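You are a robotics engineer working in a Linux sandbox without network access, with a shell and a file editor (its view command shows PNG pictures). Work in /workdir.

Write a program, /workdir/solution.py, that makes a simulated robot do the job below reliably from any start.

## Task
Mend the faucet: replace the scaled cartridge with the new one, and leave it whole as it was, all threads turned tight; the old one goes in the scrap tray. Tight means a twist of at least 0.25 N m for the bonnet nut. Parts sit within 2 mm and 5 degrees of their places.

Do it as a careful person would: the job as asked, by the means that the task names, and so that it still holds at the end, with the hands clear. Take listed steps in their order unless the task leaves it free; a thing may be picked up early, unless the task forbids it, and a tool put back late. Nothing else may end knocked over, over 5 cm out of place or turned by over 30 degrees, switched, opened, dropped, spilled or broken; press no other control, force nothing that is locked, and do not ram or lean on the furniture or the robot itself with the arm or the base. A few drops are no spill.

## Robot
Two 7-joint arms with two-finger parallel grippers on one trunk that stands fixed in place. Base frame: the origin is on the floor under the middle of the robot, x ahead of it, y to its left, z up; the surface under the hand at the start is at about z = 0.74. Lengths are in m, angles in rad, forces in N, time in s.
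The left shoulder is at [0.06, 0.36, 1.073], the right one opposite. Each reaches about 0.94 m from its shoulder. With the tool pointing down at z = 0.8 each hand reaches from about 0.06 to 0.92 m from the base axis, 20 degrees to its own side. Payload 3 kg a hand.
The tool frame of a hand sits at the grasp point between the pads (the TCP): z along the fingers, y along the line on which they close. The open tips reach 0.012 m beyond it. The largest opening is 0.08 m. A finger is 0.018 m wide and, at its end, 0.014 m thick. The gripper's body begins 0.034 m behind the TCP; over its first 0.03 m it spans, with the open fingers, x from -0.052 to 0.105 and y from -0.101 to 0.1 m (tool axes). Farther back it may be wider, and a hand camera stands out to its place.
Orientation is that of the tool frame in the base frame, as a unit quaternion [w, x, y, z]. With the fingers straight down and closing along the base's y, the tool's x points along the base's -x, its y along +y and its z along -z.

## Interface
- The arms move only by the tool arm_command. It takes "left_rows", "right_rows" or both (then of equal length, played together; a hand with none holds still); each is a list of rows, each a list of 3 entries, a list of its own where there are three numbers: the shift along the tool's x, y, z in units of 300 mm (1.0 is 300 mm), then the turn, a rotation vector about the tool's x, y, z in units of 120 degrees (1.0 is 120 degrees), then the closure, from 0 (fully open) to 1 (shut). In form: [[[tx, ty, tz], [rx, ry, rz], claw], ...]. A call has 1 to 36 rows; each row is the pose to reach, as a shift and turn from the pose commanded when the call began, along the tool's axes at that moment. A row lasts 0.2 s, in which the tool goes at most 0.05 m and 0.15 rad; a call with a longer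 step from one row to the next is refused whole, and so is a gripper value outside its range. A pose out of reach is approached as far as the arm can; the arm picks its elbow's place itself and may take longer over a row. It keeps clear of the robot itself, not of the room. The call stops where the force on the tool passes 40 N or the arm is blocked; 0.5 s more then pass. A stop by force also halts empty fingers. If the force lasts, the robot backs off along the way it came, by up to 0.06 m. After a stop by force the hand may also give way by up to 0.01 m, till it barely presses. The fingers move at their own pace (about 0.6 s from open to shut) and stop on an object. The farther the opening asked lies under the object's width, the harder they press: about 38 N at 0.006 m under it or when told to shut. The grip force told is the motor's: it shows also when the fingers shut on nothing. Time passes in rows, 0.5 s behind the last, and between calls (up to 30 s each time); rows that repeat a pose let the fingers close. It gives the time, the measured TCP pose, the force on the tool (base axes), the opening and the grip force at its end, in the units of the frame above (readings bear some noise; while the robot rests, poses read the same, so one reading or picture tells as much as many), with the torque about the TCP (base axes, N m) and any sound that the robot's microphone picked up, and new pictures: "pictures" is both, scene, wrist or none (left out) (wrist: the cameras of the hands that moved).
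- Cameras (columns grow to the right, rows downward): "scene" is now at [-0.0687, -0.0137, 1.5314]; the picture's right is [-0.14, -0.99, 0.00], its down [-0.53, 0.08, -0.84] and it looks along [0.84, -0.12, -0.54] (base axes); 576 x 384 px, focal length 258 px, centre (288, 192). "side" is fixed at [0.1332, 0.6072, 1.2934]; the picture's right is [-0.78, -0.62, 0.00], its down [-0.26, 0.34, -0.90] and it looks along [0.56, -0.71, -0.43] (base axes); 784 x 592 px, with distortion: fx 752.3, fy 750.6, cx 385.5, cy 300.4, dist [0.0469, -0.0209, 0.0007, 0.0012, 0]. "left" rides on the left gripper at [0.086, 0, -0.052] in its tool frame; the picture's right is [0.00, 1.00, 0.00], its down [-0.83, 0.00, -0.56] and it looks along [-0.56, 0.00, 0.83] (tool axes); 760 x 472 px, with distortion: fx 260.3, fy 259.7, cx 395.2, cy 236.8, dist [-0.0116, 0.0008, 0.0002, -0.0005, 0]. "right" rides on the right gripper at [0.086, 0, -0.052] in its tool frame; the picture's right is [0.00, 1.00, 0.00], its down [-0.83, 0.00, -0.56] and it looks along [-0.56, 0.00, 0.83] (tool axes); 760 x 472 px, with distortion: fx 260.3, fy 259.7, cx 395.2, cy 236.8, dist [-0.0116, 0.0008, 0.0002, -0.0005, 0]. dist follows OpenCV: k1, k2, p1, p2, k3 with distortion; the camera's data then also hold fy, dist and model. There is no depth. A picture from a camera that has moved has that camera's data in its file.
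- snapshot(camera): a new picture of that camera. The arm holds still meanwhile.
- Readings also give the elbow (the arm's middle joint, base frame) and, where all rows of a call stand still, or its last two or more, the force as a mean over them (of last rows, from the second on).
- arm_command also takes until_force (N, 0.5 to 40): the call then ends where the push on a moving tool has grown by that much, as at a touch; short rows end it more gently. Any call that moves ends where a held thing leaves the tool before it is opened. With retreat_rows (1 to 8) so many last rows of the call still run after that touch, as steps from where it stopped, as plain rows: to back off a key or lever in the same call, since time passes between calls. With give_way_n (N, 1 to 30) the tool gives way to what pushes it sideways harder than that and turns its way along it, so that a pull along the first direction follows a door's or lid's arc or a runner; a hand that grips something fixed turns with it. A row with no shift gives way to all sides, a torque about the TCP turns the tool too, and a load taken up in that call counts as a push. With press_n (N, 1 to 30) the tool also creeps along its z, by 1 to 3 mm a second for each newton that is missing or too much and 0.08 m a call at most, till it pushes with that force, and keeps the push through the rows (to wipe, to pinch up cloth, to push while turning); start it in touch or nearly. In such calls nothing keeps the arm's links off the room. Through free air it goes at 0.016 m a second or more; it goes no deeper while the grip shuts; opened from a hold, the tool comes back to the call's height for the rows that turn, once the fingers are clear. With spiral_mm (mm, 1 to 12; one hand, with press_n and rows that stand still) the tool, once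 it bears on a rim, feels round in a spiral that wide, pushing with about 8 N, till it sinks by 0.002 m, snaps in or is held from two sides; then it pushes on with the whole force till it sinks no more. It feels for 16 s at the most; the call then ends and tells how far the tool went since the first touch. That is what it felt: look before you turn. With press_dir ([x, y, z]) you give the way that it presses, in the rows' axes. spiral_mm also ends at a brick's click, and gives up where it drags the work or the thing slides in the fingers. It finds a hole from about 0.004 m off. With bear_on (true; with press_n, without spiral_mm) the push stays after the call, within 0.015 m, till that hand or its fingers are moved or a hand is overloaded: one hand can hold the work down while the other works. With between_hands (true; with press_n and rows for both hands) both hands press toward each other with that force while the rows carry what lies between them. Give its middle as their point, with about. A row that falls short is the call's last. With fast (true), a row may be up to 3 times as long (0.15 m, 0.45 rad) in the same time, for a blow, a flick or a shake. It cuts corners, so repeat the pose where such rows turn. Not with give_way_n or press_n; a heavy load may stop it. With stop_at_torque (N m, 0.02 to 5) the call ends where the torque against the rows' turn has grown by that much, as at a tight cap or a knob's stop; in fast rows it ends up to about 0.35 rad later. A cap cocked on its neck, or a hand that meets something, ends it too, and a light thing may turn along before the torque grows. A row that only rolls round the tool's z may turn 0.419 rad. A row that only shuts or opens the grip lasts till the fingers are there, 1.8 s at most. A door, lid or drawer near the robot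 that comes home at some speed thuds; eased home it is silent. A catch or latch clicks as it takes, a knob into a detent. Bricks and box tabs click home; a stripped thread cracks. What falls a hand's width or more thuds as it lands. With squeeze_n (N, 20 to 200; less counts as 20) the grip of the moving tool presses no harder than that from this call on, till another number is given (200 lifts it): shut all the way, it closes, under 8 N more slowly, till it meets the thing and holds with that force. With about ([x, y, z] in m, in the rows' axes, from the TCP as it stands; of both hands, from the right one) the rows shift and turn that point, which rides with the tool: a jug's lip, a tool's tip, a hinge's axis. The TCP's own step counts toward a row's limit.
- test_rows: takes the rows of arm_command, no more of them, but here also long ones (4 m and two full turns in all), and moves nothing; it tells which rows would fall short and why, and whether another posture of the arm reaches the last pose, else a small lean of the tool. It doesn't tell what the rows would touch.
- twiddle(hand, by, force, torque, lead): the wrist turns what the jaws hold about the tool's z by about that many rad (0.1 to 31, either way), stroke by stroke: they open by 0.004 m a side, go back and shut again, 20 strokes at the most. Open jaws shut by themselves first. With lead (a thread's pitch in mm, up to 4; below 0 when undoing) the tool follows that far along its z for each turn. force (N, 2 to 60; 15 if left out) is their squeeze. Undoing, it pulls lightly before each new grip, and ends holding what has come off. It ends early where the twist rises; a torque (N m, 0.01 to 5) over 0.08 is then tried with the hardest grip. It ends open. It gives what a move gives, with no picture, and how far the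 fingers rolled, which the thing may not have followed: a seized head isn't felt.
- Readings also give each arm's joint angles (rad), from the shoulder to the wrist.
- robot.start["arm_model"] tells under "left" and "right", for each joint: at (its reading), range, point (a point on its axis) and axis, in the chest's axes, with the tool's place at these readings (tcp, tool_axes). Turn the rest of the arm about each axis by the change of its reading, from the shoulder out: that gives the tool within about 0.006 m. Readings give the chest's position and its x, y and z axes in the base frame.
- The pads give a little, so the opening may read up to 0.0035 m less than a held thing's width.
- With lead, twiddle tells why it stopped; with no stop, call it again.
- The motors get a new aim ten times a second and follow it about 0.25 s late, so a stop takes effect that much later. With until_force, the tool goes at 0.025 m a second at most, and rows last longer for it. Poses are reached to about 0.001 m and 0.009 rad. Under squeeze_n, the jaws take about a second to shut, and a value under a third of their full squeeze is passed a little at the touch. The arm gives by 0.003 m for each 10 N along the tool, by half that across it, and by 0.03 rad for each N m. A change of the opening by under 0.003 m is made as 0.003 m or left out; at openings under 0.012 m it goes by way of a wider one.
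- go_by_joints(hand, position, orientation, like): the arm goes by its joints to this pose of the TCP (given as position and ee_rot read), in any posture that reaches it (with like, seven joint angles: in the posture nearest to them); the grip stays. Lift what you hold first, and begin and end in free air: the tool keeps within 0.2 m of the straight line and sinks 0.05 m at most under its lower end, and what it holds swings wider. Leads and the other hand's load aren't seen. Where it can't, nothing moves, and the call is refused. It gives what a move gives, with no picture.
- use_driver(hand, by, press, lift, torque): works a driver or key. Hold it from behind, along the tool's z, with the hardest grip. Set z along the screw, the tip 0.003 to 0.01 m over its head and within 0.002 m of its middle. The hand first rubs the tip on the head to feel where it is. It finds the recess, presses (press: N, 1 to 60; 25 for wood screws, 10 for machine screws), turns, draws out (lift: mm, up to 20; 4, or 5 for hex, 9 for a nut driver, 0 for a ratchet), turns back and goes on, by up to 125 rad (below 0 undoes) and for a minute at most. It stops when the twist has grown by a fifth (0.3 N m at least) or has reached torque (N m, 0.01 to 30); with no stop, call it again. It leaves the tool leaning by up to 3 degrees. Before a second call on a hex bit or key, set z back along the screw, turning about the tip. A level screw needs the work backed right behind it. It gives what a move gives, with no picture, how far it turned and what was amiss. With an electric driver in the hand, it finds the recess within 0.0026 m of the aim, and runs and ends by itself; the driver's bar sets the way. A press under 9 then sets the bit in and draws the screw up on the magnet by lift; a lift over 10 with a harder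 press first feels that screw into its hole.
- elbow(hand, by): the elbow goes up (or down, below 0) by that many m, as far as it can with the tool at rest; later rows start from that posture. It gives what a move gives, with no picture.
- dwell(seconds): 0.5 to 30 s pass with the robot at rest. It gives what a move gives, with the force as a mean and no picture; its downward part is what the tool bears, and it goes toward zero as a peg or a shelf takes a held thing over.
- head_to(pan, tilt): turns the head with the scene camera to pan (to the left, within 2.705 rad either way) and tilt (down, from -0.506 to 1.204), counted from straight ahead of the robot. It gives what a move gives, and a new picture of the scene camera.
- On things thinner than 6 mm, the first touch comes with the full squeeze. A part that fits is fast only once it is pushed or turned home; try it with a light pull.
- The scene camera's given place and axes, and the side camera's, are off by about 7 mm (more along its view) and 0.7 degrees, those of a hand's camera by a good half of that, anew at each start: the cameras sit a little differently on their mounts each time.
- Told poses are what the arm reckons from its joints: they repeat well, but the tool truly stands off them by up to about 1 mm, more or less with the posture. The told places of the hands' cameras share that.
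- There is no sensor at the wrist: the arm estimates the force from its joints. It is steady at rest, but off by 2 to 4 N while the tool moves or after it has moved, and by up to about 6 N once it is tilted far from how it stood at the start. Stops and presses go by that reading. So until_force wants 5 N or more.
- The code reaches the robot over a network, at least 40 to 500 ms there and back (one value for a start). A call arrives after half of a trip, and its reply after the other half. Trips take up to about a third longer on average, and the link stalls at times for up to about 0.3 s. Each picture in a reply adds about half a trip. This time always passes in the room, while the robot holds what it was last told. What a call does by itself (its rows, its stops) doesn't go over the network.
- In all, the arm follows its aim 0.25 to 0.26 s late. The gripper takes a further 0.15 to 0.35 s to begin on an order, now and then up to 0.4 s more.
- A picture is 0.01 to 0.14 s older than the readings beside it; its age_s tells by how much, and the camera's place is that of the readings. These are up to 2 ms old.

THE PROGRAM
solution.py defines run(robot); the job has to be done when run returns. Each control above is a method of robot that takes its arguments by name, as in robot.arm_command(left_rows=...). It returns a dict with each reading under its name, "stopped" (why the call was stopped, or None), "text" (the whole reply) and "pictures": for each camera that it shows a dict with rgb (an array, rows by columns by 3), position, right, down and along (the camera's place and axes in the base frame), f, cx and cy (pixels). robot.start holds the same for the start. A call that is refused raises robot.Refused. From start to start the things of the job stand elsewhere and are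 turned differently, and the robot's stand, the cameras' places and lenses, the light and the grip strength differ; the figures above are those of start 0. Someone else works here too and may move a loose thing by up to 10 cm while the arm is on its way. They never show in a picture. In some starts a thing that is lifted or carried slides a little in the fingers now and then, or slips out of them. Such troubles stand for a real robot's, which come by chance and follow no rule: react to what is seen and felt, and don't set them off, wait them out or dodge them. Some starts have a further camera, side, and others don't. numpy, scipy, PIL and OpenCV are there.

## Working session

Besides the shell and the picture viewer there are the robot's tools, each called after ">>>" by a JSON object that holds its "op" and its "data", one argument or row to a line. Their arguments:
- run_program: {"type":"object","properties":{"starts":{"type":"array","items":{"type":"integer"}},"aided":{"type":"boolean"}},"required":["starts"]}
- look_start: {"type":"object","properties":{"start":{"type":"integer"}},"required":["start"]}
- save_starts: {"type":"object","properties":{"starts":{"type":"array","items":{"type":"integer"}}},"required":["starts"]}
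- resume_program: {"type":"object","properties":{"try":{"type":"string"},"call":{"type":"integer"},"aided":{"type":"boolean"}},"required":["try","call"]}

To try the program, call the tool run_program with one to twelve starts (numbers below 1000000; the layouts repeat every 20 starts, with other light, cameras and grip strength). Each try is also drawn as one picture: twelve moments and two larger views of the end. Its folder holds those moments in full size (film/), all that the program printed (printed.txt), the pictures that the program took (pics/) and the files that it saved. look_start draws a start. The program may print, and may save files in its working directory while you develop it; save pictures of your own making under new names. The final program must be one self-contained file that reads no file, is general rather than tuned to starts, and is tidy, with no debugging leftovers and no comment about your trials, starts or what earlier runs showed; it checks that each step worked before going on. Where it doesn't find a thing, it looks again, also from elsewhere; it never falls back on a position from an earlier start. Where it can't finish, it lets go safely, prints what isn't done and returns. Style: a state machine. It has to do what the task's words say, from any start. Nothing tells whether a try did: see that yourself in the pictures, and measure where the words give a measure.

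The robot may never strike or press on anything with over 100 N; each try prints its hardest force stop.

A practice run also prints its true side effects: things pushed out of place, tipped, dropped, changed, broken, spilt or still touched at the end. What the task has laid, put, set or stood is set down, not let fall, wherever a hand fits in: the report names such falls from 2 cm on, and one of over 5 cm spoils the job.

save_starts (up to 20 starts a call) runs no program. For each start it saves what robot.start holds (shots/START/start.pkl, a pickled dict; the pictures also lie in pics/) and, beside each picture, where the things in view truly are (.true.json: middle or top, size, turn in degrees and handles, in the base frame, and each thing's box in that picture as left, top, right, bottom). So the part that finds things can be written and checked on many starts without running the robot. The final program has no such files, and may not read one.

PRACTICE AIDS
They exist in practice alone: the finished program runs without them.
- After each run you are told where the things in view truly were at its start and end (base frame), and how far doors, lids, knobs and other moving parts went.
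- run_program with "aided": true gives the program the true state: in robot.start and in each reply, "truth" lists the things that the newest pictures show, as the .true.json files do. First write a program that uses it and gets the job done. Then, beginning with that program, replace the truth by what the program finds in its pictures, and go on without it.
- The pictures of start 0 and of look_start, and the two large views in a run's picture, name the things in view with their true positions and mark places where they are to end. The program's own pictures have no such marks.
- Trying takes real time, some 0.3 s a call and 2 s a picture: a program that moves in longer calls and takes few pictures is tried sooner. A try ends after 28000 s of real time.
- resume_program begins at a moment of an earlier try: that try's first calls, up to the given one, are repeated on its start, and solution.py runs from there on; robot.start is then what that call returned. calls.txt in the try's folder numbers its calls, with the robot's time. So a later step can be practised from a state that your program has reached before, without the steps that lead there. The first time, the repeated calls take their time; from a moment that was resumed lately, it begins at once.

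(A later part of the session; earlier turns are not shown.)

```bash
cd /workdir && cat src/d_scene.py
```

```text
# ---------------------------------------------------------------------------------------------
# What is known of the bench
# ---------------------------------------------------------------------------------------------

TABLE_GUESS = 0.74
BENCH = ((0.25, 1.0), (-0.62, 0.62))      # the ranges of x and y in which things are looked for
SURE, LIKELY, HUNCH = 0.45, 0.38, 0.25    # how well an outline has to match
SOCKET = upright(0.085 * UP, math.pi / 2)
STEM_TOP = 0.150
TRAY_FLOOR = 0.004
SHOVE = 0.06
LEAST_PITCH, MOST_PITCH = -0.9, 0.6       # beyond these the hand would touch the table


def on_bench(point):
    return all(low < value < high for value, (low, high) in zip(point, BENCH))


def lean_of(grasp):
    """The angle, about the closing line, between the axis of a held part and the hand's."""
    return math.atan2(grasp.R[0, 2], -grasp.R[2, 2])


def is_endwise(grasp):
    """Whether a part is held by its two ends."""
    return abs(grasp.R[1, 2]) > 0.7


def tips_at(point, yaw, pitch):
    """The hand over a point, so that the lowest corners of its fingertips are level with it."""
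    return hand_pose(point, yaw, pitch).raised(0.012 * math.cos(pitch) + 0.009 * abs(math.sin(pitch)))


Grip = collections.namedtuple("Grip", "tool width cost")


class Part:
    """A part of the faucet.

    seat is its pose in the faucet's frame, and entry how far above that it first meets the faucet.
    top and waist are the (height, width) in mm at which it is gripped when it stands and when it
    does not.  sides is from how many sides it can be gripped standing, and leans are the turns
    about y and x with which it may come to rest.
    """
    sides, leans = 24, [(tilt, 0) for tilt in (0, 0.5, math.pi / 2, 2.5, math.pi)]

    def __init__(self, name, model, seat, entry, top, waist):
        self.name, self.model, self.seat, self.entry = name, model, seat, entry
        self.top, self.waist = np.multiply(top, MM), np.multiply(waist, MM)
        self.seated, self.pose = True, None

    @property
    def stands(self):
        return self.pose.tilt < 0.3

    def middle(self, pose):
        return pose.to_world(self.model.middle)

    def lowest(self, pose):
        return pose.to_world(self.model.skin)[:, 2].min()

    def footing(self, pose):
        """The point under the part's middle at the height of its lowest point."""
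        return np.array([*self.middle(pose)[:2], self.lowest(pose)])

    def settled(self, pose):
        """The pose into which the part tips when it is let go: standing, lying or upturned."""
        tipped = pose.turned(wrap(pose.tilt, math.pi / 2) * unit(np.cross(pose.R[:, 2], UP)), self.middle(pose))
        return tipped.raised(self.lowest(pose) - self.lowest(tipped))

    def rests(self, spot):
        """For each way in which the part may stand or lie, its poses on a spot."""
        for a, b in self.leans:
            pose = Pose(R=turn(a * Y) @ turn(b * X))
            pose = pose.shifted(-self.footing(pose))
            yield [upright(spot, yaw) @ pose for yaw in round_about(1 if self.sides > 4 and a % math.pi == 0 else 24)]

    def holds(self):
        """Where the part can be gripped as it now is: (height on its axis, width, hand yaws, cost)."""
        if self.stands:
            return [(*self.top, self.pose.yaw + round_about(self.sides), 0)]
        yaws = bearing(self.pose.R[:, 2]) + round_about(self.sides if self.pose.tilt > 2.8 else 2)
        return [(self.waist[0] if self.pose.tilt < 2.2 else 0.012, self.waist[1], yaws, 0)]

    def grips(self, table):
        """The grips that hold the part where it is, with the closing line level."""
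        for height, width, yaws, cost in self.holds():
            point = self.pose.to_world(height * UP)
            point[2] = max(point[2], table + (0.013 if self.stands else 0.018))
            for yaw, pitch in itertools.product(yaws, np.arange(LEAST_PITCH, MOST_PITCH + 0.01, 0.15)):
                yield Grip(tips_at(point - 0.012 * UP, yaw, pitch), width, cost)

    def squared(self, grasp):
        """A pose in the tool frame, put right as shut fingers do it: centred and square to the closing line."""
        axis = grasp.R[:, 2]
        axes = turn(np.cross(axis, unit(axis * (Y if is_endwise(grasp) else X + UP)))) @ grasp.R
        if self.sides == 4 and np.linalg.norm(grasp.p) > 0.048:
            axes = axes @ turn(wrap(bearing(axes[1]), math.pi / 2) * UP)
        return Pose(self.middle(grasp) * (X + UP) - axes @ self.model.middle, axes)

    def placings(self, grasp, spot, tilt, slack):
        """Tool poses at which the held part rests on a spot with its axis at that tilt, give or take the slack."""
        wanted = wrap(tilt - (math.pi / 2 if is_endwise(grasp) else lean_of(grasp)))
        pitch = np.clip(wanted, LEAST_PITCH, MOST_PITCH)
        tools = [hand_pose(spot, yaw, pitch) for yaw in round_about(12)] if abs(wanted - pitch) < slack else []
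        return [tool.shifted(spot - self.footing(tool @ grasp)) for tool in tools]


class Cartridge(Part):
    sides, leans = 4, [(tilt, 0) for tilt in (0, 1.15, math.pi / 2, 2.0)]

    def holds(self):
        """One that lies can also be gripped nearer to its foot, or by its ends."""
        if self.stands:
            return super().holds()
        (height, width), length = self.waist, self.model.high[2]
        yaws = bearing(self.pose.R[:, 2]) + round_about(2)
        ends = [(length / 2, length, yaws + math.pi / 2, 1)] if abs(self.pose.R[2, 2]) < 0.2 else []
        stem = [(self.top[0] - 0.004, self.top[1], yaws, 1)]
        return [(share * height, width, yaws, (1 - share) / 2) for share in (1, 0.65, 0.25)] + ends + stem


class Handle(Part):
    sides, leans = 2, [(0, 0), (-0.2, 0), (-0.06, math.pi), (-0.4, math.pi), (0.2, math.pi / 2), (0.2, -math.pi / 2)]

    def holds(self):
        """One that has fallen over is gripped by its rim, in line with the lever, to be turned about that."""
        if self.pose.tilt < 0.6:
            skews = (0,) if self.seated else (0, -0.4, 0.4, -0.75, 0.75)
            return [(*self.top, self.pose.yaw + skew + round_about(2), 2 * abs(skew)) for skew in skews]
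        across = self.pose.yaw + math.pi / 2 if self.pose.tilt > 2.6 else bearing(self.pose.R[:, 2])
        return [(*self.waist, across + round_about(2), 0)]

    def placings(self, grasp, spot, tilt, slack):
        """Gripped by its rim it is stood on its edge, or just over that, and tips onto its base by itself."""
        if tilt or abs(grasp.R[1, 0]) < 0.85:
            return super().placings(grasp, spot, tilt, slack)
        tools = super().placings(grasp, spot, math.copysign(0.3, lean_of(grasp)), slack)
        return [tool.raised(max(0, spot[2] + 0.015 - tool.p[2])) for tool in tools]


class Scene:
    """Where the faucet, its parts and the things around it are."""

    def __init__(self):
        self.old = Cartridge("scaled cartridge", OLD, SOCKET, 0.022, (61.5, 9), (27, 35))
        self.new = Cartridge("new cartridge", NEW, SOCKET, 0.022, (61.5, 9), (27, 35))
        self.nut = Part("bonnet nut", NUT, upright(0.096 * UP), 0.012, (24.5, 48), (19, 48))
        self.dome = Part("trim dome", DOME, upright(0.092 * UP), 0.030, (28.5, 55), (24, 55))
        self.handle = Handle("handle", HANDLE, upright(0.135 * UP), 0.015, (14.5, 42), (1, 42))
        self.parts = [self.old, self.new, self.nut, self.dome, self.handle]
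        self.new.seated = False
        self.faucet = self.tray = self.board = self.leaflet = None

    @property
    def table(self):
        return TABLE_GUESS if self.faucet is None else self.faucet.p[2]

    def seat(self, part):
        return self.faucet @ part.seat

    def assembly(self):
        """The faucet with the parts that now sit on it."""
        model = BODY
        for part in self.parts:
            if part.seated:
                model = model.plus(part.model, part.seat)
        return model

    def things(self, *but):
        """All that is known to stand on the table, as (model, pose)."""
        known = [(BODY, self.faucet), (SPOUT_END, self.faucet), (TRAY, self.tray), (BOARD, self.board),
                 (LEAFLET, self.leaflet)] + [(part.model, part.pose) for part in self.parts if part not in but]
        return [(model, pose) for model, pose in known if pose is not None]

    @contextlib.contextmanager
    def supposing(self, part, elsewhere):
        """The scene as it will be once a part is elsewhere, or picked up if that is None."""
        pose, part.pose = part.pose, elsewhere
        try:
            yield
        finally:
            part.pose = pose

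    def occupied(self, points, margin, *but):
        return np.any([model.holds(pose.to_local(points), margin) for model, pose in self.things(*but)], axis=0)

    def is_free(self, points, margin, floor=0.0):
        return points[:, 2].min() > self.table + floor - 2 * MM and not self.occupied(points, margin).any()

    def on_faucet(self, part, pose=None):
        return np.linalg.norm(self.faucet.to_local(part.middle(pose or part.pose))[:2]) < 0.03

    def in_tray(self, part):
        x, y, z = self.tray.to_local(part.middle(part.pose))
        return abs(x) < 0.05 and abs(y) < 0.07 and z < 0.045

    def free_spots(self, view):
        """Places of bare table that are well clear of all things, the handiest first."""
        handiest = self.faucet.p - 0.15 * X
        spots = handiest + lattice((140, 400, 0), (20, 20, 1))
        spots = spots[(spots[:, 0] > 0.43) & ~self.occupied(spots + 0.02 * UP, 0.085)]
        chosen, patch = [], lattice((45, 45, 0), (9, 9, 1))
        for spot in sorted(spots, key=lambda spot: np.linalg.norm(spot - handiest)):
            apart = all(np.linalg.norm(spot - other) > 0.05 for other in chosen)
            if apart and (view.share_of("table", spot + patch) or 0) > 0.7:
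                chosen.append(spot)
        return chosen[:8]

    def shoves(self, part):
        """Lines along which fingertips can push a part toward more room, as (start, way), the best first."""
        skin, middle = part.pose.to_world(part.model.skin), part.middle(part.pose)
        walls = np.vstack([pose.to_world(model.skin) for model, pose in self.things(part)])
        walls = walls[walls[:, 2] > self.table + 0.02]

        def room(angle):
            return np.hypot(*(walls - middle - SHOVE * heading(angle)).T[:2]).min() - 0.02 * math.cos(angle)

        for angle in sorted(round_about(16), key=room, reverse=True):
            if any(self.occupied(skin + share * SHOVE * heading(angle), -MM, part).mean() > 0.02 for share in (0.3, 1)):
                continue
            for lane, height in itertools.product((0, 0.015, -0.015, 0.03, -0.03, 0.06, -0.06), (0.006, 0.024)):
                line = upright([*middle[:2], self.table + height], angle) @ Pose(lane * Y)
                x, y, z = line.to_local(skin).T
                ahead = x[(np.abs(y) < 0.008) & (z > 0.004)]
                if len(ahead):
                    yield line.to_world((ahead.min() - 0.018) * X), heading(angle)

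    def set_faucet(self, pose):
        """A slight lean of the fitted model is the camera's; what counts is the axis at the top."""
        top = 0.125 * UP
        self.faucet = upright(pose.to_world(top) - top, pose.yaw)
        for part in self.parts:
            if part.seated:
                part.pose = self.seat(part)

    def track_faucet(self, view):
        """Bring the faucet's pose up to date from a view; False if it isn't seen near its last place."""
        model = self.assembly()
        view = view.among((p.model, p.pose) for p in self.parts if not p.seated and p.pose is not None)
        is_close = np.linalg.norm(view.camera.pose.p - self.faucet.p) < 0.33
        freedom = dict(shift=(3, 3, 2 if is_close else 0.05), twist=(0.3, 0.3, 3))
        near = fit(model, self.faucet, [view], **freedom)
        guesses = [self.faucet.rolled(angle) for angle in np.arange(-4, 5) * 0.05]
        wide = seek(model, guesses, view, lattice((24, 24, 0), (1.5, 1.5, 1)), keep=2, **freedom)
        match, pose = max((view.match(model, near), near), wide, key=lambda entry: entry[0])
        if match >= SURE:
            self.set_faucet(pose)
        return match >= SURE

    def find_faucet(self, view):
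        """Look for the faucet wherever something shines."""
        model, spots = self.assembly(), []
        for middle, _ in view.blobs("shine", self.table + 0.09, 1e-5, 4e-3):
            if on_bench(middle) and all(np.linalg.norm(middle - spot) > 0.04 for spot in spots):
                spots.append(middle)
        column = Model(*BODY.solids[1:3], *[Placed(p.model.solids[0], p.seat) for p in self.parts if p.seated])
        shifts = lattice((60, 60, 0), (2, 2, 1))
        rough = []
        for spot in spots:
            guess = upright([spot[0], spot[1], self.table])
            scores = view.sweep(column, guess, shifts)
            rough.append((scores.max(), guess.p + shifts[scores.argmax()]))
        found = [seek(model, [upright(p, yaw) for yaw in round_about(48)], view, lattice((6, 6, 0), (2, 2, 1)),
                      keep=2, shift=(4, 4, 2), twist=(0.3, 0.3, 5))
                 for _, p in sorted(rough, key=lambda entry: -entry[0])[:4]]
        match, pose = max(found, key=lambda entry: entry[0], default=(0, None))
        if match >= SURE:
            self.set_faucet(pose)
        return match >= SURE

    def find_flat(self, view, model, colour, z):
        """The pose of the tray or the board, from its patch of colour."""
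        size = model.high[:2] - model.low[:2]
        for _, rim in view.blobs(colour, self.table + z, 0.6 * size.prod(), 1.7 * size.prod(), gap=7):
            centre, sides, angle = cv2.minAreaRect(np.float32(rim[:, :2]))
            if on_bench(centre) and (np.abs(np.sort(sides) - size) < 0.045).all():
                yaw = math.radians(angle + (90 if sides[0] > sides[1] else 0))
                guesses = [upright([*centre, self.table], yaw + a) for a in (-0.08, 0, 0.08)]
                match, pose = seek(model, guesses, view.among([(BODY, self.faucet)]), lattice((24, 24, 0), (2, 2, 1)),
                                   keep=2, shift=(6, 6, 0.3), twist=(0.1, 0.1, 4))
                return pose if match > 0.3 else guesses[1]
        return None

    def find_leaflet(self, view):
        """The leaflet leans back from the line where its white meets the table."""
        bright = cv2.morphologyEx(view.mask("white") & view.mask("shine"), cv2.MORPH_OPEN, np.ones((3, 3), np.uint8))
        x, y = np.meshgrid(np.arange(0.55, 1.15, 0.004), np.arange(-0.75, 0.55, 0.01))
        floor = np.stack([x, y, 0 * x + self.table], -1)
        pixels = view.camera.project(floor)
        seen = view.among(self.things()[:2]).shows(floor.reshape(-1, 3)).reshape(x.shape)
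        white, green = (sample(np.float32(mask), pixels) * seen for mask in (bright, view.mask("table") & ~bright))
        edge = (green[:, :-6] + green[:, 1:-5] > 1.5) & (white[:, 4:-2] < 0.5) & (white[:, 5:-1] + white[:, 6:] > 1.2)
        foot, best = floor[:, 4:-2][edge], ([], 0.0)
        for yaw in np.arange(-0.7, 0.7, 0.02):
            depth = foot @ heading(yaw)
            for line in np.abs(depth - depth[:, None]) < 0.004:
                if line.sum() > len(best[0]):
                    best = np.flatnonzero(line), yaw
        if len(best[0]) < 15:
            return None
        guess = upright(np.median(foot[best[0]], axis=0), best[1])
        return seek(LEAFLET, [guess], view, lattice((6, 150, 0), (3, 2, 1)) @ guess.R.T,
                    shift=(5, 10, 0.3), twist=(0.1, 0.1, 2))[1]

    def survey(self, view):
        """Note the things that only stand by, as far as the view shows them."""
        self.tray = self.find_flat(view, TRAY, "red", 0.025) or self.tray
        self.board = self.find_flat(view, BOARD, "wood", 0.012) or self.board
        self.leaflet = self.find_leaflet(view) or self.leaflet

    def shows_tray(self, view):
        """Whether the tray is still in its place: red within its rim and not around it."""
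        view = view.among(self.things()[:2] + [(p.model, p.pose) for p in self.parts if p.pose is not None])
        grid = lattice((90, 110, 0), (5, 5, 1))
        beyond = (np.abs(grid[:, :2]) - TRAY.high[:2]).max(1)
        within = view.share_of("red", self.tray.to_world(grid[beyond < -0.01] + 0.02 * UP))
        around = view.among([(TRAY, self.tray)]).share_of("red", self.tray.to_world(grid[beyond > 0.012]))
        return (within or 0) > 0.7 and (around or 0) < 0.15

    def rating(self, part, view, pose):
        """How well a part at a pose explains the view, by outline and colour."""
        return view.match(part.model, pose) * min(1.0, 0.3 + view.colour_match(part.model, pose))

    def best_roll(self, part, views, pose, count):
        """Turn a cartridge about its axis till its rib and square stem fit the views."""
        barrel, keys = Model(*part.model.solids[:2]), Model(*part.model.solids[2:])

        def evidence(rolled):
            total = 0.0
            for view in views:
                behind = view.among([(barrel, rolled)])
                total += (behind.support(keys, rolled) - 0.3).sum()
                total -= 20 * (behind.share_of("blue", rolled.to_world(keys.skins[1] * [1, 0.6, 1])) or 0.0)
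            return total
        return max((pose.rolled(angle) for angle in round_about(count)), key=evidence)

    def refine(self, part, pose, views):
        """Fit a loose part near a pose to the views, of which the last is the closest: (rating, pose)."""
        views = [view.among(self.things(part)) for view in views]
        freedom = dict(shift=(4, 4, 4), twist=(4, 4, 8))
        pose = seek(part.model, [pose], views[-1], lattice((15, 15, 9), (1, 1, 3)), **freedom)[1]
        if isinstance(part, Handle):
            rolled = [pose.rolled(angle) for angle in round_about(48)]
            pose = seek(part.model, rolled, views[-1], lattice((2, 2, 0), (1, 1, 1)), keep=4, **freedom)[1]
        pose = fit(part.model, pose, views, reach=4, **freedom)
        if isinstance(part, Cartridge):
            pose = fit(part.model, self.best_roll(part, views, pose, 36), views, reach=3, **freedom)
        rating = self.rating(part, views[-1], pose)
        return rating, upright(part.middle(pose) - part.model.middle, pose.yaw) if pose.tilt < 0.06 else pose

    def track(self, part, views):
        """Bring a part's pose up to date; False if the last view doesn't show it about there."""
        if part.seated:
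            return self.track_faucet(views[-1])
        rating, pose = self.refine(part, part.pose, views)
        if rating >= LIKELY:
            part.pose = pose
        return rating >= LIKELY

    def track_held(self, part, view, tool, grasp):
        """How a part now sits in the fingers; as before, unless the view shows otherwise."""
        guess, axes = tool @ grasp, tool.R
        freedom = dict(shift=(2, 0.5, 3), twist=(0.5, 4, 5), axes=axes)
        near = fit(part.model, guess, [view], **freedom)
        guesses = [guess.turned(angle * axes[:, 1], tool.p) for angle in np.arange(-5, 6) * 0.12]
        wide = seek(part.model, guesses, view, lattice((12, 0, 18), (1, 1, 1)) @ axes.T, **freedom)
        doubt = 0.02 + 0.15 * np.linalg.norm(wide[1].R[:, 2] - guess.R[:, 2])
        match, pose = wide if wide[0] > view.match(part.model, near) + doubt else (view.match(part.model, near), near)
        if isinstance(part, Cartridge) and not self.occupied(pose.to_world(part.model.skin), 0.004).any():
            pose = self.best_roll(part, [view], pose, 4)
        return part.squared(tool.inverse() @ pose) if match >= LIKELY else grasp

    def perched(self, part, view):
        """Poses that a part may have on top of the faucet."""
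        seat, rise, poses = self.seat(part), (STEM_TOP - part.seat.p[2]) / 2, []
        rolls = round_about(24 if part is self.handle else 1)
        for tilt, sides in ((0, 1), (0.25, 6), (0.55, 12))[:2 if part is self.handle else 3]:
            guesses = [seat.rolled(roll).turned(tilt * heading(angle), part.middle(seat)).raised(rise)
                       for angle in round_about(sides) for roll in rolls]
            shifts = lattice((4 + 16 * tilt, 4 + 16 * tilt, rise / MM + 2), (2, 2, 2))
            poses.append(seek(part.model, guesses, view, shifts, shift=(4, 4, 4), twist=(5, 5, 10))[1])
        return [pose for pose in poses if pose.p[2] > seat.p[2] - 0.006]

    def strewn(self, part, view, spot, rise):
        """Poses that a part may have near a spot, on the table or up to rise mm above it."""
        poses = [seek(part.model, rests, view, lattice((30, 30, rise / 2), (2, 2, 9)), keep=2,
                      shift=(6, 6, 1 + rise / 3), twist=(5, 5, 10))[1]
                 for rests in part.rests([spot[0], spot[1], self.table + rise / 2 * MM])]
        skins = [pose.to_world(part.model.skin) for pose in poses]
        return [pose for pose, skin in zip(poses, skins)
                if view.shows(skin).mean() > 0.4 and self.occupied(skin, -2 * MM, part).mean() < 0.5]

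    def likeliest(self, part, view, poses, count):
        rated = sorted(((self.rating(part, view, pose), pose) for pose in poses), key=lambda entry: -entry[0])
        return [pose for rating, pose in rated[:count] if rating > HUNCH]

    def is_on_table(self, view, point):
        """Whether what shows around a point, apart from the known things, is the table's top."""
        ring = np.array([[*(point + 0.065 * heading(angle))[:2], self.table] for angle in round_about(48)])
        share = view.share_of("table", ring)
        return share is None or share > 0.45

    def candidates(self, part, view):
        """Where a view from high up may show a lost part, the likeliest places first."""
        view = view.among(self.things(part))
        x, y = np.meshgrid(np.arange(*BENCH[0], 0.003), np.arange(*BENCH[1], 0.003))
        spots = view.clutter(np.stack([x, y, 0 * x + self.table + 0.02], -1))
        places = [self.perched(part, view)] + [self.strewn(part, view, spot, 6) for spot in spots
                                               if self.is_on_table(view, spot)]
        found = [pose for poses in places for pose in self.likeliest(part, view, poses, 1)]
        return sorted(found, key=lambda pose: np.linalg.norm(pose.p - self.faucet.p) - self.rating(part, view, pose))

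    def identify(self, part, guess, views):
        """The pose of a part that close views show near a guess; None if they don't."""
        guesses, middle = [guess], part.middle(guess)
        for view in (view.among(self.things(part)) for view in views):
            is_high = middle[2] > self.table + 0.07
            poses = self.perched(part, view) if is_high else self.strewn(part, view, middle, 18)
            guesses += self.likeliest(part, view, poses, 3)
        fitted = [self.refine(part, pose, views)[1] for pose in guesses]
        ratings = [min(self.rating(part, view.among(self.things(part)), pose) for view in views) for pose in fitted]
        return fitted[np.argmax(ratings)] if max(ratings) >= LIKELY else None
```

```bash
cd /workdir && cat src/e_arm.py src/g_states.py
```

```text
# ---------------------------------------------------------------------------------------------
# Arms
# ---------------------------------------------------------------------------------------------

OPENING = 0.08
WRIST_MIDDLE, WRIST_SWING = -0.785, 2.5      # the range of the last joint that is used
UPPER_ARM, FOREARM, FOREARM_KINK = 0.3266, 0.3928, 0.2116
WRIST_OFFSET, HAND_LENGTH, ARM_SPAN = 0.088, 0.207, 0.70

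# The wrist's height and distance from the shoulder, the forearm's roll, the wrist's bend, and how
# far to the right of the middle of its range the last joint is turned.
Posture = collections.namedtuple("Posture", "height span roll bend winding")


class Trouble(Exception):
    """A step did not work out."""


class Hand:
    """One arm with its gripper and camera."""

    def __init__(self, robot, name):
        self.robot, self.name = robot, name
        self.side = 1 if name == "left" else -1
        self.shoulder = np.array([0.06, 0.36 * self.side, 1.073])
        self.rest = hand_pose([0.46, 0.6 * self.side, 1.08])
        self.note(robot.start)
        self.usual_joints = self.joints
        self.aim, self.calm_calls, self.closure, self.heard = self.pose, 1, 0.0, ""
        self.mount, self.told_mounts = None, []
        self.held, self.grasp = None, None       # the part that it carries, and its pose in the tool frame

    def note(self, readings):
        w, x, y, z = readings[f"{self.name}_ee_rot"]
        self.pose = Pose(readings[f"{self.name}_position"], Rotation.from_quat([x, y, z, w]).as_matrix())
        self.width, self.twist = readings[f"{self.name}_width"], readings[f"{self.name}_wrist_torque"][2]
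        self.joints = readings[f"{self.name}_joint angles"]

    @property
    def is_empty(self):
        return self.width < 0.004

    def picture(self):
        """A new picture.  The told place of the camera is steadier than the tool's, so it refines that."""
        picture = self.robot.snapshot(camera=self.name)["pictures"][self.name]
        self.told_mounts.append(self.pose.inverse() @ told_pose(picture))
        self.pose = told_pose(picture) @ mean_pose(self.told_mounts).inverse()
        return picture

    def view(self, picture=None):
        picture = picture or self.picture()
        return View(picture, self.pose @ self.mount, [(gripper(round(self.width / MM)), self.pose)])

    def skin(self, width):
        """Points on the hand at that opening, in the tool frame."""
        return np.vstack([gripper(round(width / MM)).skin, CAMERA_BODY.skin])

    def posture(self, pose):
        """How the arm reaches a pose with its elbow straight up."""
        along, forearm = pose.R[:, 2], (pose.p - self.shoulder) * (X + Y)
        for _ in range(4):
            way = pose.p - HAND_LENGTH * along - WRIST_OFFSET * unit(forearm - forearm @ along * along) - self.shoulder
            span = math.hypot(*way)
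            inner = math.acos(min(1, (span ** 2 + FOREARM ** 2 - UPPER_ARM ** 2) / (2 * span * FOREARM)))
            dip = min(1.5, inner + FOREARM_KINK - math.asin(way[2] / span))
            forearm = math.cos(dip) * heading(bearing(way)) - math.sin(dip) * UP
        hinge = unit(np.cross(forearm, along))
        roll = math.acos(np.clip(hinge @ heading(bearing(way) + math.pi / 2), -1, 1))
        winding = wrap(math.atan2(hinge @ pose.R[:, 0], hinge @ pose.R[:, 1]) + self.side * WRIST_MIDDLE)
        return Posture(self.shoulder[2] + way[2], span, roll, math.acos(forearm @ along), winding)

    def winding(self, pose):
        return self.posture(pose).winding

    def effort(self, pose):
        """Upright poses with the wrist at ease and the arm not stretched cost least."""
        arm = self.posture(pose)
        return (4 * hand_tilt(pose) + 0.4 * abs(arm.winding - self.side * WRIST_MIDDLE) + 0.5 * arm.roll
                + 10 * max(0, arm.span + 0.02 - ARM_SPAN) + 5 * max(0, 0.35 - arm.bend))

    def reaches(self, pose):
        """Whether the arm gets to a pose without its wrist having to flip over."""
        arm = self.posture(pose)
        return (arm.span < ARM_SPAN and arm.height > TABLE_GUESS + 0.13 and arm.roll < 1.0 and arm.bend > 0.05
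                and abs(arm.winding) < min(WRIST_SWING, 1.5 + 2.5 * arm.bend))

    def path(self, start, goal, step, angle_step):
        """Poses along a straight line; the hand turns the way that its last joint allows."""
        spin = self.winding(start) - self.winding(goal)
        spin += wrap(hand_yaw(goal) - hand_yaw(start) - spin)
        lean = turn_vector(start.R.T @ turn(-spin * UP) @ goal.R)
        count = math.ceil(max(np.linalg.norm(goal.p - start.p) / step,
                              (abs(spin) + np.linalg.norm(lean)) / angle_step, 1))
        return [Pose(start.p + s * (goal.p - start.p), turn(s * spin * UP) @ start.R @ turn(s * lean))
                for s in np.arange(1, count + 1) / count]

    def rows(self, poses):
        steps = [self.aim.inverse() @ pose for pose in poses]
        return {f"{self.name}_rows": [[(s.p / 0.3).tolist(), (turn_vector(s.R) / math.radians(120)).tolist(),
                                       self.closure] for s in steps]}

    def play(self, poses, **options):
        """Run through poses; gives why the arm stopped early, or None."""
        while poses:
            count = 1
            while count < min(36, len(poses)) and self.aim.is_near(poses[count], 1.0, 2.0):
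                count += 1
            reply = self.robot.arm_command(**self.rows(poses[:count]), **options)
            self.note(reply)
            self.heard += str(reply.get("heard") or "")
            self.aim, poses = poses[count - 1], poses[count:]
            # The commanded pose isn't told: it is followed by reckoning and drawn toward the readings.
            calm = not reply["stopped"] and "press_n" not in options and self.aim.is_near(self.pose, 3 * MM, 0.03)
            self.calm_calls = self.calm_calls + 1 if calm else 0
            trust = 1 / np.clip(self.calm_calls, 1, 4)
            shift, twist = self.pose.p - self.aim.p, turn_vector(self.pose.R @ self.aim.R.T)
            self.aim = self.aim.turned(trust * twist).shifted(trust * shift)
            if "left the tool" in (reply["stopped"] or "") or (self.held and self.is_empty):
                self.note(self.robot.arm_command(**self.rows([self.aim] * 4)))
                self.held = None if self.is_empty else self.held
                raise Trouble(f"the {self.name} hand lost its hold")
            if reply["stopped"]:
                return reply["stopped"]
        return None

    def move(self, goal, step=0.035, **options):
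        """Go to a pose through free air."""
        if self.aim.is_near(goal, 0.4 * MM, 0.005):
            return
        for _ in range(2):
            if self.play(self.path(self.aim, goal, step, 0.13), **options):
                raise Trouble(f"the {self.name} arm met something")
            if self.pose.is_near(goal, 0.005, 0.08):
                return
        raise Trouble(f"the {self.name} arm fell short")

    def unwind(self):
        """If the elbow has swung far aside, go up and return to rest in the usual posture."""
        if abs(self.joints[4]) > self.posture(self.pose).roll + 0.7:
            self.play(self.path(self.aim, self.aim.raised(self.rest.p[2] - self.aim.p[2]), 0.035, 0.13))
            x, y, z, w = Rotation.from_matrix(self.rest.R).as_quat()
            self.note(self.robot.go_by_joints(hand=self.name, position=self.rest.p.tolist(),
                                              orientation=[w, x, y, z], like=self.usual_joints))
            self.aim, self.calm_calls = self.pose, 0

    def creep(self, goal):
        """Go to a pose close to things, ready to stop at a touch."""
        self.move(goal, 0.005, until_force=12)

    def touch(self, goal):
        """Go toward a pose till something is felt; False if nothing is."""
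        return bool(self.play(self.path(self.aim, goal, 0.0025, 0.05), until_force=6))

    def press(self, force, rolls=(0,) * 10, **options):
        """Push straight down while the hand rolls through the given angles."""
        down = (-UP @ self.aim.R).tolist()
        return self.play([self.aim.turned(-angle * UP) for angle in rolls], press_n=force, press_dir=down, **options)

    def roll(self, angle, step=0.4, **options):
        """Turn about the tool's own axis; gives why it stopped early, or None."""
        calls = math.ceil(abs(angle) / 1.7)
        for _ in range(calls):
            angles = np.linspace(0, angle / calls, 1 + math.ceil(abs(angle) / calls / step))[1:]
            stopped = self.play([self.aim.rolled(a) for a in angles], **options)
            if stopped:
                return stopped
        return None

    def grip(self, width):
        closure = float(np.clip(1 - width / OPENING, 0, 1))
        if closure != self.closure:
            self.closure, self.calm_calls = closure, 0
            self.play([self.aim] * 2)
            self.calm_calls = 0


# ---------------------------------------------------------------------------------------------
# The state machine
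# ---------------------------------------------------------------------------------------------

class State(enum.Enum):
    SURVEY = "find the things"
    PULL_HANDLE = "pull the handle off"
    PULL_DOME = "pull the trim dome off"
    UNSCREW_NUT = "unscrew the bonnet nut"
    SCRAP_OLD = "put the scaled cartridge in the scrap tray"
    SEAT_NEW = "put the new cartridge in"
    SCREW_NUT = "screw the bonnet nut tight"
    PRESS_DOME = "press the trim dome on"
    PRESS_HANDLE = "press the handle on"
    INSPECT = "check the work"
    RECOVER = "get the hands free"
    GIVE_UP = "let go"
    DONE = "done"


STEPS = list(State)[:list(State).index(State.RECOVER)]
TRIES = 8


class Repair(Mechanic):
    """Each step may be entered again after a mishap: it goes on from what is then seen."""

    def __init__(self, robot):
        super().__init__(robot)
        self.mishaps = (Trouble, robot.Refused)
        self.step, self.failures = State.SURVEY, dict.fromkeys(STEPS, 0)
        self.actions = {
            State.SURVEY: self.survey,
            State.PULL_HANDLE: lambda: self.take_off(self.scene.handle),
            State.PULL_DOME: lambda: self.take_off(self.scene.dome),
            State.UNSCREW_NUT: lambda: self.take_off(self.scene.nut),
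            State.SCRAP_OLD: self.scrap_old,
            State.SEAT_NEW: self.seat_new,
            State.SCREW_NUT: self.screw_nut,
            State.PRESS_DOME: lambda: self.press_on(self.scene.dome),
            State.PRESS_HANDLE: lambda: self.press_on(self.scene.handle),
            State.INSPECT: self.inspect,
            State.RECOVER: self.recover,
            State.GIVE_UP: self.give_up,
        }

    def run(self):
        state = State.SURVEY
        while state is not State.DONE:
            self.step = state if state in STEPS else self.step
            try:
                state = self.actions[state]() or STEPS[STEPS.index(state) + 1]
            except self.mishaps as mishap:
                print(f"Trying to {state.value}: {mishap}")
                self.failures[self.step] += 1
                state = State.RECOVER if self.failures[self.step] < TRIES else State.GIVE_UP

    def survey(self):
        for hand in (self.left, self.right):
            self.calibrate(hand)
        self.overview = self.find_faucet(self.right)
        self.locate(self.scene.new)

    def take_off(self, part):
        self.locate(part)
        if self.scene.on_faucet(part):
            table = self.onto_table()
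            self.fetch(self.right, part, table)
            self.set_down(self.right, table)

    def scrap_old(self):
        old = self.scene.old
        self.locate(old)
        self.find_tray()
        if not self.scene.in_tray(old):
            self.fetch(self.left, old, self.into_tray())
            self.skirt_spout(self.left)
            if not self.scene.shows_tray(self.hover(self.left, self.into_tray(), 0.04)):
                self.find_tray()
                self.hover(self.left, self.into_tray(), 0.04)
            self.lower(self.left, self.into_tray())
        if not self.scene.in_tray(old):
            raise Trouble("the scaled cartridge is not in the tray")

    def seat_new(self):
        new = self.scene.new
        self.fetch(self.right, new, self.onto_faucet())
        self.offer(self.right, new, 0.004)
        self.confirm_seated(self.right, self.rest(self.right))

    def screw_nut(self):
        nut = self.scene.nut
        self.fetch(self.right, nut, self.onto_faucet())
        self.offer(self.right, nut, THREAD_TURNS * PITCH + 0.003)
        self.tighten(self.right, self.rest(self.right))
        self.confirm_seated(self.right, nut)

    def press_on(self, part):
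        self.fetch(self.right, part, self.onto_faucet())
        self.offer(self.right, part, 0.004)
        self.press_home(self.right, self.rest(self.right))
        self.confirm_seated(self.right, part)

    def inspect(self):
        self.find_faucet(self.right)
        self.find_tray()
        if not self.scene.track(self.scene.old, [self.look(self.left)]):
            self.scene.old.pose = None
        self.scrap_old()
        self.travel(self.left, self.left.rest)
        print("The faucet is mended.")
        return State.DONE

    def recover(self):
        """Put down whatever is still carried, open the hands, and go back to the step."""
        for hand in (self.right, self.left):
            if hand.held:
                with contextlib.suppress(Trouble):
                    self.hover(hand, self.onto_table(STANDING + LYING + UPTURNED), 0.025)
            self.let_go(hand)
        self.robot.dwell(seconds=6)       # whatever has fallen comes to rest
        return self.step

    def give_up(self):
        """Let go without dropping anything, and tell what is left."""
        for hand in (self.right, self.left):
            try:
                self.let_go(hand)
                self.route(hand, hand.rest)
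            except self.mishaps as mishap:
                print(f"Trying to {State.GIVE_UP.value}: {mishap}")
        print("Not done: " + "; ".join(step.value for step in STEPS[STEPS.index(self.step):]) + ".")
        return State.DONE


def run(robot):
    Repair(robot).run()
```

```bash
cd /workdir && cat src/f_skills.py
```

```text
# ---------------------------------------------------------------------------------------------
# Looking, fetching, placing and fastening
# ---------------------------------------------------------------------------------------------

PITCH, THREAD_TURNS = 0.0015, 4
STANDING, LYING, UPTURNED = (0,), (math.pi / 2, -math.pi / 2), (math.pi,)
SLACK = 0.36          # rad by which a part may be off upright or level when it is let go
TIGHT = 0.4           # N m, with a margin over the twist that is asked for

# tools(part, grasp, slack) gives the tool poses that put a held part there; suits(part, pose) sifts them.
Place = collections.namedtuple("Place", "tools suits", defaults=[lambda part, pose: True])


def swing(start, end):
    return abs(wrap(hand_yaw(end) - hand_yaw(start)))


class Mechanic:
    """The skills that the job is made of.  Each raises Trouble if it does not work out."""

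    def __init__(self, robot):
        self.robot, self.right, self.left = robot, Hand(robot, "right"), Hand(robot, "left")
        self.scene, self.overview = Scene(), None

    # Getting about

    def route(self, hand, goal):
        """Go up, across at the lowest height that is free, and down.  A load is not kept high for long."""
        skin = hand.skin(hand.width)
        if hand.held:
            skin = np.vstack([skin, hand.grasp.to_world(hand.held.model.skin)])

        def is_clear(pose):
            return self.scene.is_free(pose.to_world(skin), 0.012, floor=0.05 if far else 0.0)

        far = np.linalg.norm((goal.p - hand.aim.p)[:2]) > 0.03
        for cruise in self.scene.table + np.arange(0.14 if far and not hand.held else 0.04, 0.42, 0.02):
            start, end = (pose.raised(max(0, cruise - pose.p[2])) for pose in (hand.aim, goal))
            if all(map(is_clear, hand.path(start, end, 0.015, 0.1))):
                hand.move(start)
                hand.move(end)
                if hand.held and far:
                    hand.move([end, *itertools.takewhile(is_clear, hand.path(end, goal, 0.01, 0.1))][-1])
                if end.p[2] > goal.p[2]:
                    hand.creep(goal)
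                return
        raise Trouble(f"the {hand.name} hand has no free way")

    def travel(self, hand, goal, opening=OPENING):
        """Bring a hand to a pose, with the other one out of the way.  An empty one gets that opening."""
        other = self.left if hand is self.right else self.right
        if not other.aim.is_near(other.rest, 0.02, 0.2):
            self.route(other, other.rest)
        if not hand.held:
            hand.grip(opening)
            hand.unwind()
        self.route(hand, goal)

    def skirt_spout(self, hand):
        """Take a load round the front of the spout, under which it would be out of reach."""
        way = (self.scene.faucet.to_world(0.2 * X) - 0.15 * X - hand.aim.p) * (X + Y)
        if self.scene.on_faucet(hand.held, hand.aim @ hand.grasp) and hand.reaches(hand.aim.shifted(way)):
            self.route(hand, hand.aim.shifted(way))

    def is_workable(self, hand, tool, width, margin):
        """Whether a hand at that opening can come down to a pose without touching anything."""
        poses = [tool.raised(height) for height in (0, 0.03, 0.06)]
        return (all(hand.reaches(pose) for pose in poses)
                and all(self.scene.is_free(pose.to_world(hand.skin(width)), margin) for pose in poses))

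    # Looking

    def calibrate(self, hand):
        """Find the camera's true mount from the open fingertips, twice alike."""
        hand.grip(OPENING)
        found = []
        for yaw in (0, -0.3, 0.3, -0.6, 0.6, 0):
            hand.move(hand_pose([0.46, 0.42 * hand.side, 1.08], yaw))
            match, mount = calibrate(hand.picture(), mean_pose(hand.told_mounts))
            alike = [other for other in found if other.is_near(mount, MM, 0.01)]
            if match > SURE and alike:
                hand.mount = mean_pose(alike + [mount])
                return
            found.append(mount)
        raise Trouble(f"the {hand.name} camera does not show its fingers")

    def lookouts(self, hands):
        """Views of the table from one high place after another."""
        for x, y, pitch in ((0.5, 0.15, 0), (0.68, 0.25, -0.4), (0.48, 0.36, -0.5), (0.62, 0.0, -0.3)):
            for hand in hands:
                self.travel(hand, hand_pose([x, y * hand.side, 1.07], 0, pitch))
                yield self.look(hand)

    def look(self, hand):
        """A view from where the hand is.  A part that it carries may have slid, so it is measured anew."""
        view = hand.view()
        if not hand.held:
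            return view
        hand.grasp = self.scene.track_held(hand.held, view, hand.pose, hand.grasp)
        return view.among([(hand.held.model, hand.pose @ hand.grasp)])

    def find_faucet(self, hand):
        for view in self.lookouts([hand]):
            if (self.scene.faucet and self.scene.track_faucet(view)) or self.scene.find_faucet(view):
                self.scene.survey(view)
                return view
        raise Trouble("the faucet is not to be seen")

    def find_tray(self):
        for view in self.lookouts([self.left]):
            self.scene.survey(view)
            if self.scene.tray and self.scene.shows_tray(view):
                return
        raise Trouble("the scrap tray is not to be seen")

    def close_views(self, part, point):
        """Up to two views of a point from nearby and from different sides."""
        for hand in (self.right, self.left):
            facing, poses = bearing(point - hand.shoulder), []
            for aside, back, pitch in itertools.product((-0.6, 0.6, 0, -1.4, 1.4, 2.2), (0.01, 0.07), (0, 0.4)):
                yaw = facing - hand.side * aside
                pose = hand_pose(point - back * heading(yaw) + 0.11 * UP, yaw, pitch)
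                eye = (pose @ hand.mount).p
                hidden = any(m.hides(p.to_local(point[None]), p.to_local(eye))[0] for m, p in self.scene.things(part))
                apart = all(abs(wrap(yaw - hand_yaw(other))) > 0.5 for other in poses)
                if len(poses) < 2 and apart and not hidden and self.is_workable(hand, pose, OPENING, 0.015):
                    poses.append(pose)
            if poses:
                return [self.travel(hand, pose) or self.look(hand) for pose in poses]
        return []

    def locate(self, part):
        """Search for a loose part whose place isn't known."""
        if part.pose is not None:
            return
        for view in self.lookouts([self.right, self.left]):
            if self.scene.track_faucet(view) or self.scene.find_faucet(view):
                self.scene.survey(view)
            for guess in self.scene.candidates(part, view)[:2]:
                with self.scene.supposing(part, guess):
                    views = self.close_views(part, part.middle(guess) + 0.005 * UP)
                part.pose = self.scene.identify(part, guess, views) if views else None
                if part.pose is not None:
                    return
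        raise Trouble(f"the {part.name} is not to be found")

    # Where a part can go

    def onto_faucet(self):
        def tools(part, grasp, slack):
            seats = [self.scene.seat(part).rolled(angle) for angle in round_about(24 if part is self.scene.nut else 1)]
            return [tool for tool in (seat @ grasp.inverse() for seat in seats) if hand_tilt(tool) < 0.1 + slack]
        return Place(tools)

    def onto(self, spots, tilts):
        return Place(lambda part, grasp, slack: [tool for tilt in tilts for spot in spots
                                                 for tool in part.placings(grasp, spot, tilt, slack)])

    def onto_table(self, tilts=STANDING):
        return self.onto(self.scene.free_spots(self.overview), tilts)

    def into_tray(self):
        spots = [self.scene.tray.to_world(np.array([0, y, TRAY_FLOOR])) for y in (0, -0.025, 0.025)]
        return self.onto(spots, STANDING + LYING)

    def on_the_way(self, tilts, onward):
        """Resting on the table in such a way that the part can then go on to a place."""
        known = {}

        def suits(part, pose):
            way = pose.R[:, 2 if tilts is LYING else 0]
            key = (*np.round(part.footing(pose)[:2] / 0.02), round(bearing(way) / 0.26))
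            if key not in known:
                with self.scene.supposing(part, pose):
                    known[key] = self.plan(self.right, part, onward, fussy=True) is not None
            return known[key]
        return Place(self.onto_table(tilts).tools, suits)

    def destination(self, hand, part, grasp, place, width, start):
        """The easiest tool pose, coming from start, at which a held part is at its place; or None.

        Until the part is in the hand, some slack is kept back for how it may then turn out to sit.
        """
        def cost(tool):
            return hand.effort(tool) + 0.5 * swing(start, tool) + 10 * np.linalg.norm(tool.p - tools[0].p)

        tools = place.tools(part, grasp, SLACK if hand.held else 0.6 * SLACK)
        for tool in sorted(filter(hand.reaches, tools), key=cost):
            if all(self.is_workable(hand, pose, width, 0.002) for pose in (tool, tool.backed(0.025))):
                if place.suits(part, part.settled(tool @ grasp)):
                    return tool
        return None

    def plan(self, hand, part, place, fussy=False):
        """The easiest grip from which a part can go to a place, and the opening for it; or None.

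        A fussy plan takes only the plainest grips, with room to spare.
        """
        pose, on_faucet = part.pose, self.scene.on_faucet(part)
        skin = pose.to_world(part.model.skin)

        def cost(grip):
            return grip.cost + hand.effort(grip.tool) + 0.3 * swing(hand.aim, grip.tool)

        def options(margin, spare):
            for grip in grips:
                tool, opening = grip.tool, min(OPENING, grip.width + spare)
                fits = not gripper(round(opening / MM)).holds(tool.to_local(skin)).any()
                if fits and self.is_workable(hand, tool, opening, 0.002 if on_faucet else margin):
                    end = self.destination(hand, part, part.squared(tool.inverse() @ pose), place, opening, tool)
                    if end:
                        yield cost(grip) + 0.5 * hand.effort(end), grip, opening

        threaded = on_faucet and part is self.scene.nut and part.stands
        grips = sorted((grip for grip in part.grips(self.scene.table) if not (fussy and grip.cost)
                        and not (threaded and hand_tilt(grip.tool) > 0.1) and hand.reaches(grip.tool)), key=cost)
        for margin, spare in ((0.008, 0.024), (0.002, 0.024), (0.001, 0.012))[:1 if fussy else 3]:
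            with self.scene.supposing(part, None):
                best = min(itertools.islice(options(margin, spare), 6), key=lambda option: option[0], default=None)
            if best:
                return best[1:]
        return None

    # Fetching

    def close_on(self, hand, part, grip, views=()):
        """With the open fingers about a part: look, centre them and shut them."""
        point = UP * part.pose.to_local(grip.tool.p)
        before = part.pose.to_world(point)
        if self.scene.track(part, [*views, self.look(hand)]):
            hand.creep(grip.tool.shifted(part.pose.to_world(point) - before))
        hand.grip(0)
        if not -0.005 < hand.width - grip.width < (0.008 if isinstance(part, Cartridge) else 0.003):
            raise Trouble(f"the fingers missed the {part.name}")

    def take(self, hand, part, place):
        """Pick a part up, or off the faucet, so that it can go to a place; False if no grip allows that."""
        views = []
        for _ in range(6):
            self.locate(part)
            planned = self.plan(hand, part, place)
            if planned is None:
                return False
            grip, opening = planned
            if views and hand.aim.is_near(grip.tool.raised(0.05), 0.008, 0.15):
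                break
            self.travel(hand, grip.tool.raised(0.05))
            views = views[-1:] + [self.look(hand)]
            if not self.scene.track(part, views):
                views = []
                if part.seated:
                    self.find_faucet(hand)
                else:
                    part.pose = None
        else:
            raise Trouble(f"the {part.name} does not stay in its place")
        hand.grip(opening)
        hand.creep(grip.tool.raised(0.035))
        hand.creep(grip.tool)
        self.close_on(hand, part, grip, views)
        self.lift(hand, part)
        return True

    def lift(self, hand, part):
        """Draw the gripped part up till it is clear; if it sticks, it is let back down."""
        on_faucet, part.seated = self.scene.on_faucet(part), False
        hand.grasp = part.squared(hand.pose.inverse() @ part.pose)
        if on_faucet and part is self.scene.nut:
            self.unscrew(hand, part)
        start = hand.aim
        clear = self.scene.table + STEM_TOP + 0.015 - part.lowest(start @ hand.grasp) if on_faucet else 0.025
        stuck = on_faucet and hand.play(hand.path(start, start.raised(0.012), 0.001, 0.1))
        if stuck or hand.play(hand.path(hand.aim, start.raised(max(clear, 0.025)), 0.005, 0.1), until_force=12):
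            hand.touch(start)
            raise Trouble(f"the {part.name} does not come free")
        hand.held, part.pose = part, None
        self.look(hand)

    def fetch(self, hand, part, place):
        """Take a part; one that lies badly for that is first set somewhere handier, upright if possible."""
        for _ in range(8):
            if self.take(hand, part, place):
                return
            standing = self.onto_table()
            lying = self.on_the_way(LYING, standing)
            stages = standing, lying, self.on_the_way(UPTURNED, lying)
            if not (any(self.shift(part, stage) for stage in stages) or self.shove(part)):
                break
        raise Trouble(f"there is no way to take the {part.name}")

    def shift(self, part, place):
        """Move a part to a place with either hand; False if neither can."""
        for hand in (self.right, self.left):
            if self.take(hand, part, place):
                self.set_down(hand, place)
                return True
        return False

    def shove(self, part):
        """Push a part that is hemmed in along the table with the shut fingers; False if there is no room."""
        for (tip, way), hand in itertools.product(self.scene.shoves(part), (self.right, self.left)):
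            starts = [tips_at(tip, yaw, pitch) for yaw in round_about(8) for pitch in (0, 0.3, 0.6, -0.45, -0.9)]
            for start in sorted(starts, key=hand.effort):
                stroke = [start.shifted(share * (SHOVE + 0.009) * way) for share in (1, 0.6, 0.3)]
                if self.is_workable(hand, start, 0, MM):
                    with self.scene.supposing(part, None):
                        is_clear = all(self.is_workable(hand, pose, 0, MM) for pose in stroke)
                    if is_clear:
                        self.travel(hand, start.raised(0.06), opening=0)
                        part.pose = None
                        for pose in (start, stroke[0], stroke[1], stroke[1].raised(0.06)):
                            hand.creep(pose)
                        return True
        return False

    # Placing

    def spare_width(self, hand):
        return min(OPENING, hand.width + 0.024)

    def hover(self, hand, place, height):
        """Hold the carried part that far over its place; gives the view from there."""
        tool = self.destination(hand, hand.held, hand.grasp, place, self.spare_width(hand), hand.aim)
        if tool is None:
            raise Trouble(f"the {hand.held.name} can't be brought to its place")
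        self.travel(hand, tool.raised(height))
        return self.look(hand)

    def nearest(self, hand, place):
        """Of the tool poses that put the carried part at a place, the one that the hand is over."""
        def distance(tool):
            return np.linalg.norm(tool.p - hand.aim.p) + 0.1 * np.linalg.norm(tool.R - hand.aim.R)
        tool = min(place.tools(hand.held, hand.grasp, 1.2 * SLACK), key=distance, default=None)
        if tool is None:
            raise Trouble(f"the {hand.held.name} has turned in the fingers")
        return tool

    def rest(self, hand):
        """Note that the carried part now rests where it is."""
        part, hand.held = hand.held, None
        part.pose = part.settled(hand.pose @ hand.grasp)
        return part

    def release(self, hand):
        """Open the fingers, draw them back and go up."""
        hand.grip(self.spare_width(hand))
        hand.move(hand.aim.backed(0.025), 0.01)
        hand.move(hand.aim.raised(0.025), 0.015)
        hand.grip(OPENING)

    def let_go(self, hand):
        """Lower whatever is carried till it rests on something, and free the hand."""
        if hand.held:
            hand.touch(hand.aim.raised(self.scene.table - hand.aim.p[2]))
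            hand.held = None
        if hand.closure > 0:
            self.release(hand)

    def set_down(self, hand, place):
        self.hover(hand, place, 0.025)
        self.lower(hand, place)

    def lower(self, hand, place):
        """Lower the carried part till it rests on what is under it, let go, and see that it stays."""
        tool = self.nearest(hand, place)
        hand.creep(tool.raised(0.02))
        hand.touch(tool.raised(-0.012))
        self.look(hand)
        if abs(hand.pose.p[2] - self.nearest(hand, place).p[2]) > 0.015:
            hand.move(hand.aim.raised(0.04))
            raise Trouble(f"something is in the way of the {hand.held.name}")
        part = self.rest(hand)
        self.release(hand)
        if not self.scene.track(part, [self.look(hand)]):
            part.pose = None
            self.locate(part)

    def gap(self, hand):
        """How far above its seat the carried part is seen to be."""
        self.scene.track_faucet(self.look(hand))
        return (hand.pose @ hand.grasp).p[2] - self.scene.seat(hand.held).p[2]

    def offer(self, hand, part, rest):
        """Bring the carried part onto the faucet till it is at most that far above its seat."""
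        top = part.entry if isinstance(part, Cartridge) else STEM_TOP - part.seat.p[2]
        if not self.scene.track_faucet(self.hover(hand, self.onto_faucet(), top + 0.02)):
            self.find_faucet(hand)
            if not self.scene.track_faucet(self.hover(hand, self.onto_faucet(), top + 0.02)):
                raise Trouble("the faucet is not where it was")
        hand.move(self.nearest(hand, self.onto_faucet()).raised(top + 0.012))
        hand.heard = ""
        if not hand.touch(self.nearest(hand, self.onto_faucet()).raised(part.entry + 0.007)):
            self.gap(hand)
            hand.move(self.nearest(hand, self.onto_faucet()).raised(part.entry + 0.005))
            hand.touch(self.nearest(hand, self.onto_faucet()).raised(-0.008))
        for _ in range(2):
            gap = self.gap(hand)
            if gap > rest:
                hand.press(10, spiral_mm=3)
                gap = self.gap(hand)
            if gap > rest and part.sides <= 4:
                hand.press(8, 0.14 * np.sin(round_about(32)))
                gap = self.gap(hand)
            if gap < rest:
                return
        hand.move(hand.aim.raised(top + 0.02 - gap), 0.005)
        raise Trouble(f"the {part.name} does not go onto the faucet")

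    # Fastening

    def regrip(self, hand, nut, winding):
        """Let go of the nut, turn the wrist back and take hold again."""
        hand.grip(nut.top[1] + 0.018)
        hand.roll(winding - hand.winding(hand.aim))
        tool = hand_pose(nut.pose.to_world(nut.top[0] * UP), hand_yaw(hand.aim))
        hand.move(tool)
        self.close_on(hand, nut, Grip(tool, nut.top[1], 0))

    def unscrew(self, hand, nut):
        """Turn the gripped nut to the left under a light pull, till it rises off its thread."""
        for stroke in range(2 * THREAD_TURNS + 2):
            if stroke:
                self.regrip(hand, nut, WRIST_SWING)
            hand.grasp, level = nut.squared(hand.pose.inverse() @ nut.pose), hand.pose.p[2]
            angle = (hand.winding(hand.aim) + WRIST_SWING) / 3
            for _ in range(3):
                if hand.roll(-angle, 0.145, press_n=5, press_dir=[0, 0, -1]):
                    raise Trouble("the hand is stopped while it undoes the bonnet nut")
                if hand.pose.p[2] - level > 0.008:
                    return
        raise Trouble("the bonnet nut does not come off")

    def tighten(self, hand, nut):
        """Turn the nut to the right till it resists, and is then felt to bear the twist."""
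        turned = 0.0
        for _ in range(3 * THREAD_TURNS):
            self.regrip(hand, nut, -WRIST_SWING)
            start = hand.winding(hand.pose)
            stopped = hand.roll(2 * WRIST_SWING - 0.4, 0.145, press_n=4, stop_at_torque=TIGHT)
            turned += hand.winding(hand.pose) - start
            if (stopped or turned > 2 * math.pi * THREAD_TURNS) and self.wrench(hand, nut) >= TIGHT:
                return
        raise Trouble("the bonnet nut does not get tight")

    def wrench(self, hand, nut):
        """Turn on in small steps, as hard as the fingers can, and let go; gives the twist that the nut bore."""
        twists = []
        for _ in range(7):
            hand.play([hand.aim.rolled(0.055)] * 3)
            twists.append(hand.twist)
        hand.grip(nut.top[1] + 0.018)
        return max(twists) - hand.twist

    def press_home(self, hand, part):
        """Push a part that rests on its seat till it snaps in."""
        for force in (20, 30, 30):
            if "snap" not in hand.heard:
                hand.press(force)
        if "snap" not in hand.heard:
            raise Trouble(f"the {part.name} does not snap home")

    def confirm_seated(self, hand, part):
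        """Let go of a fitted part and see that it sits in its place."""
        self.release(hand)
        view = self.look(hand)
        self.scene.track_faucet(view)
        if not self.scene.track(part, [view]):
            part.pose = None
        if part.pose is None or np.linalg.norm(part.pose.p - self.scene.seat(part).p) > 0.003:
            raise Trouble(f"the {part.name} does not sit in its place")
        part.seated, part.pose = True, self.scene.seat(part)
```

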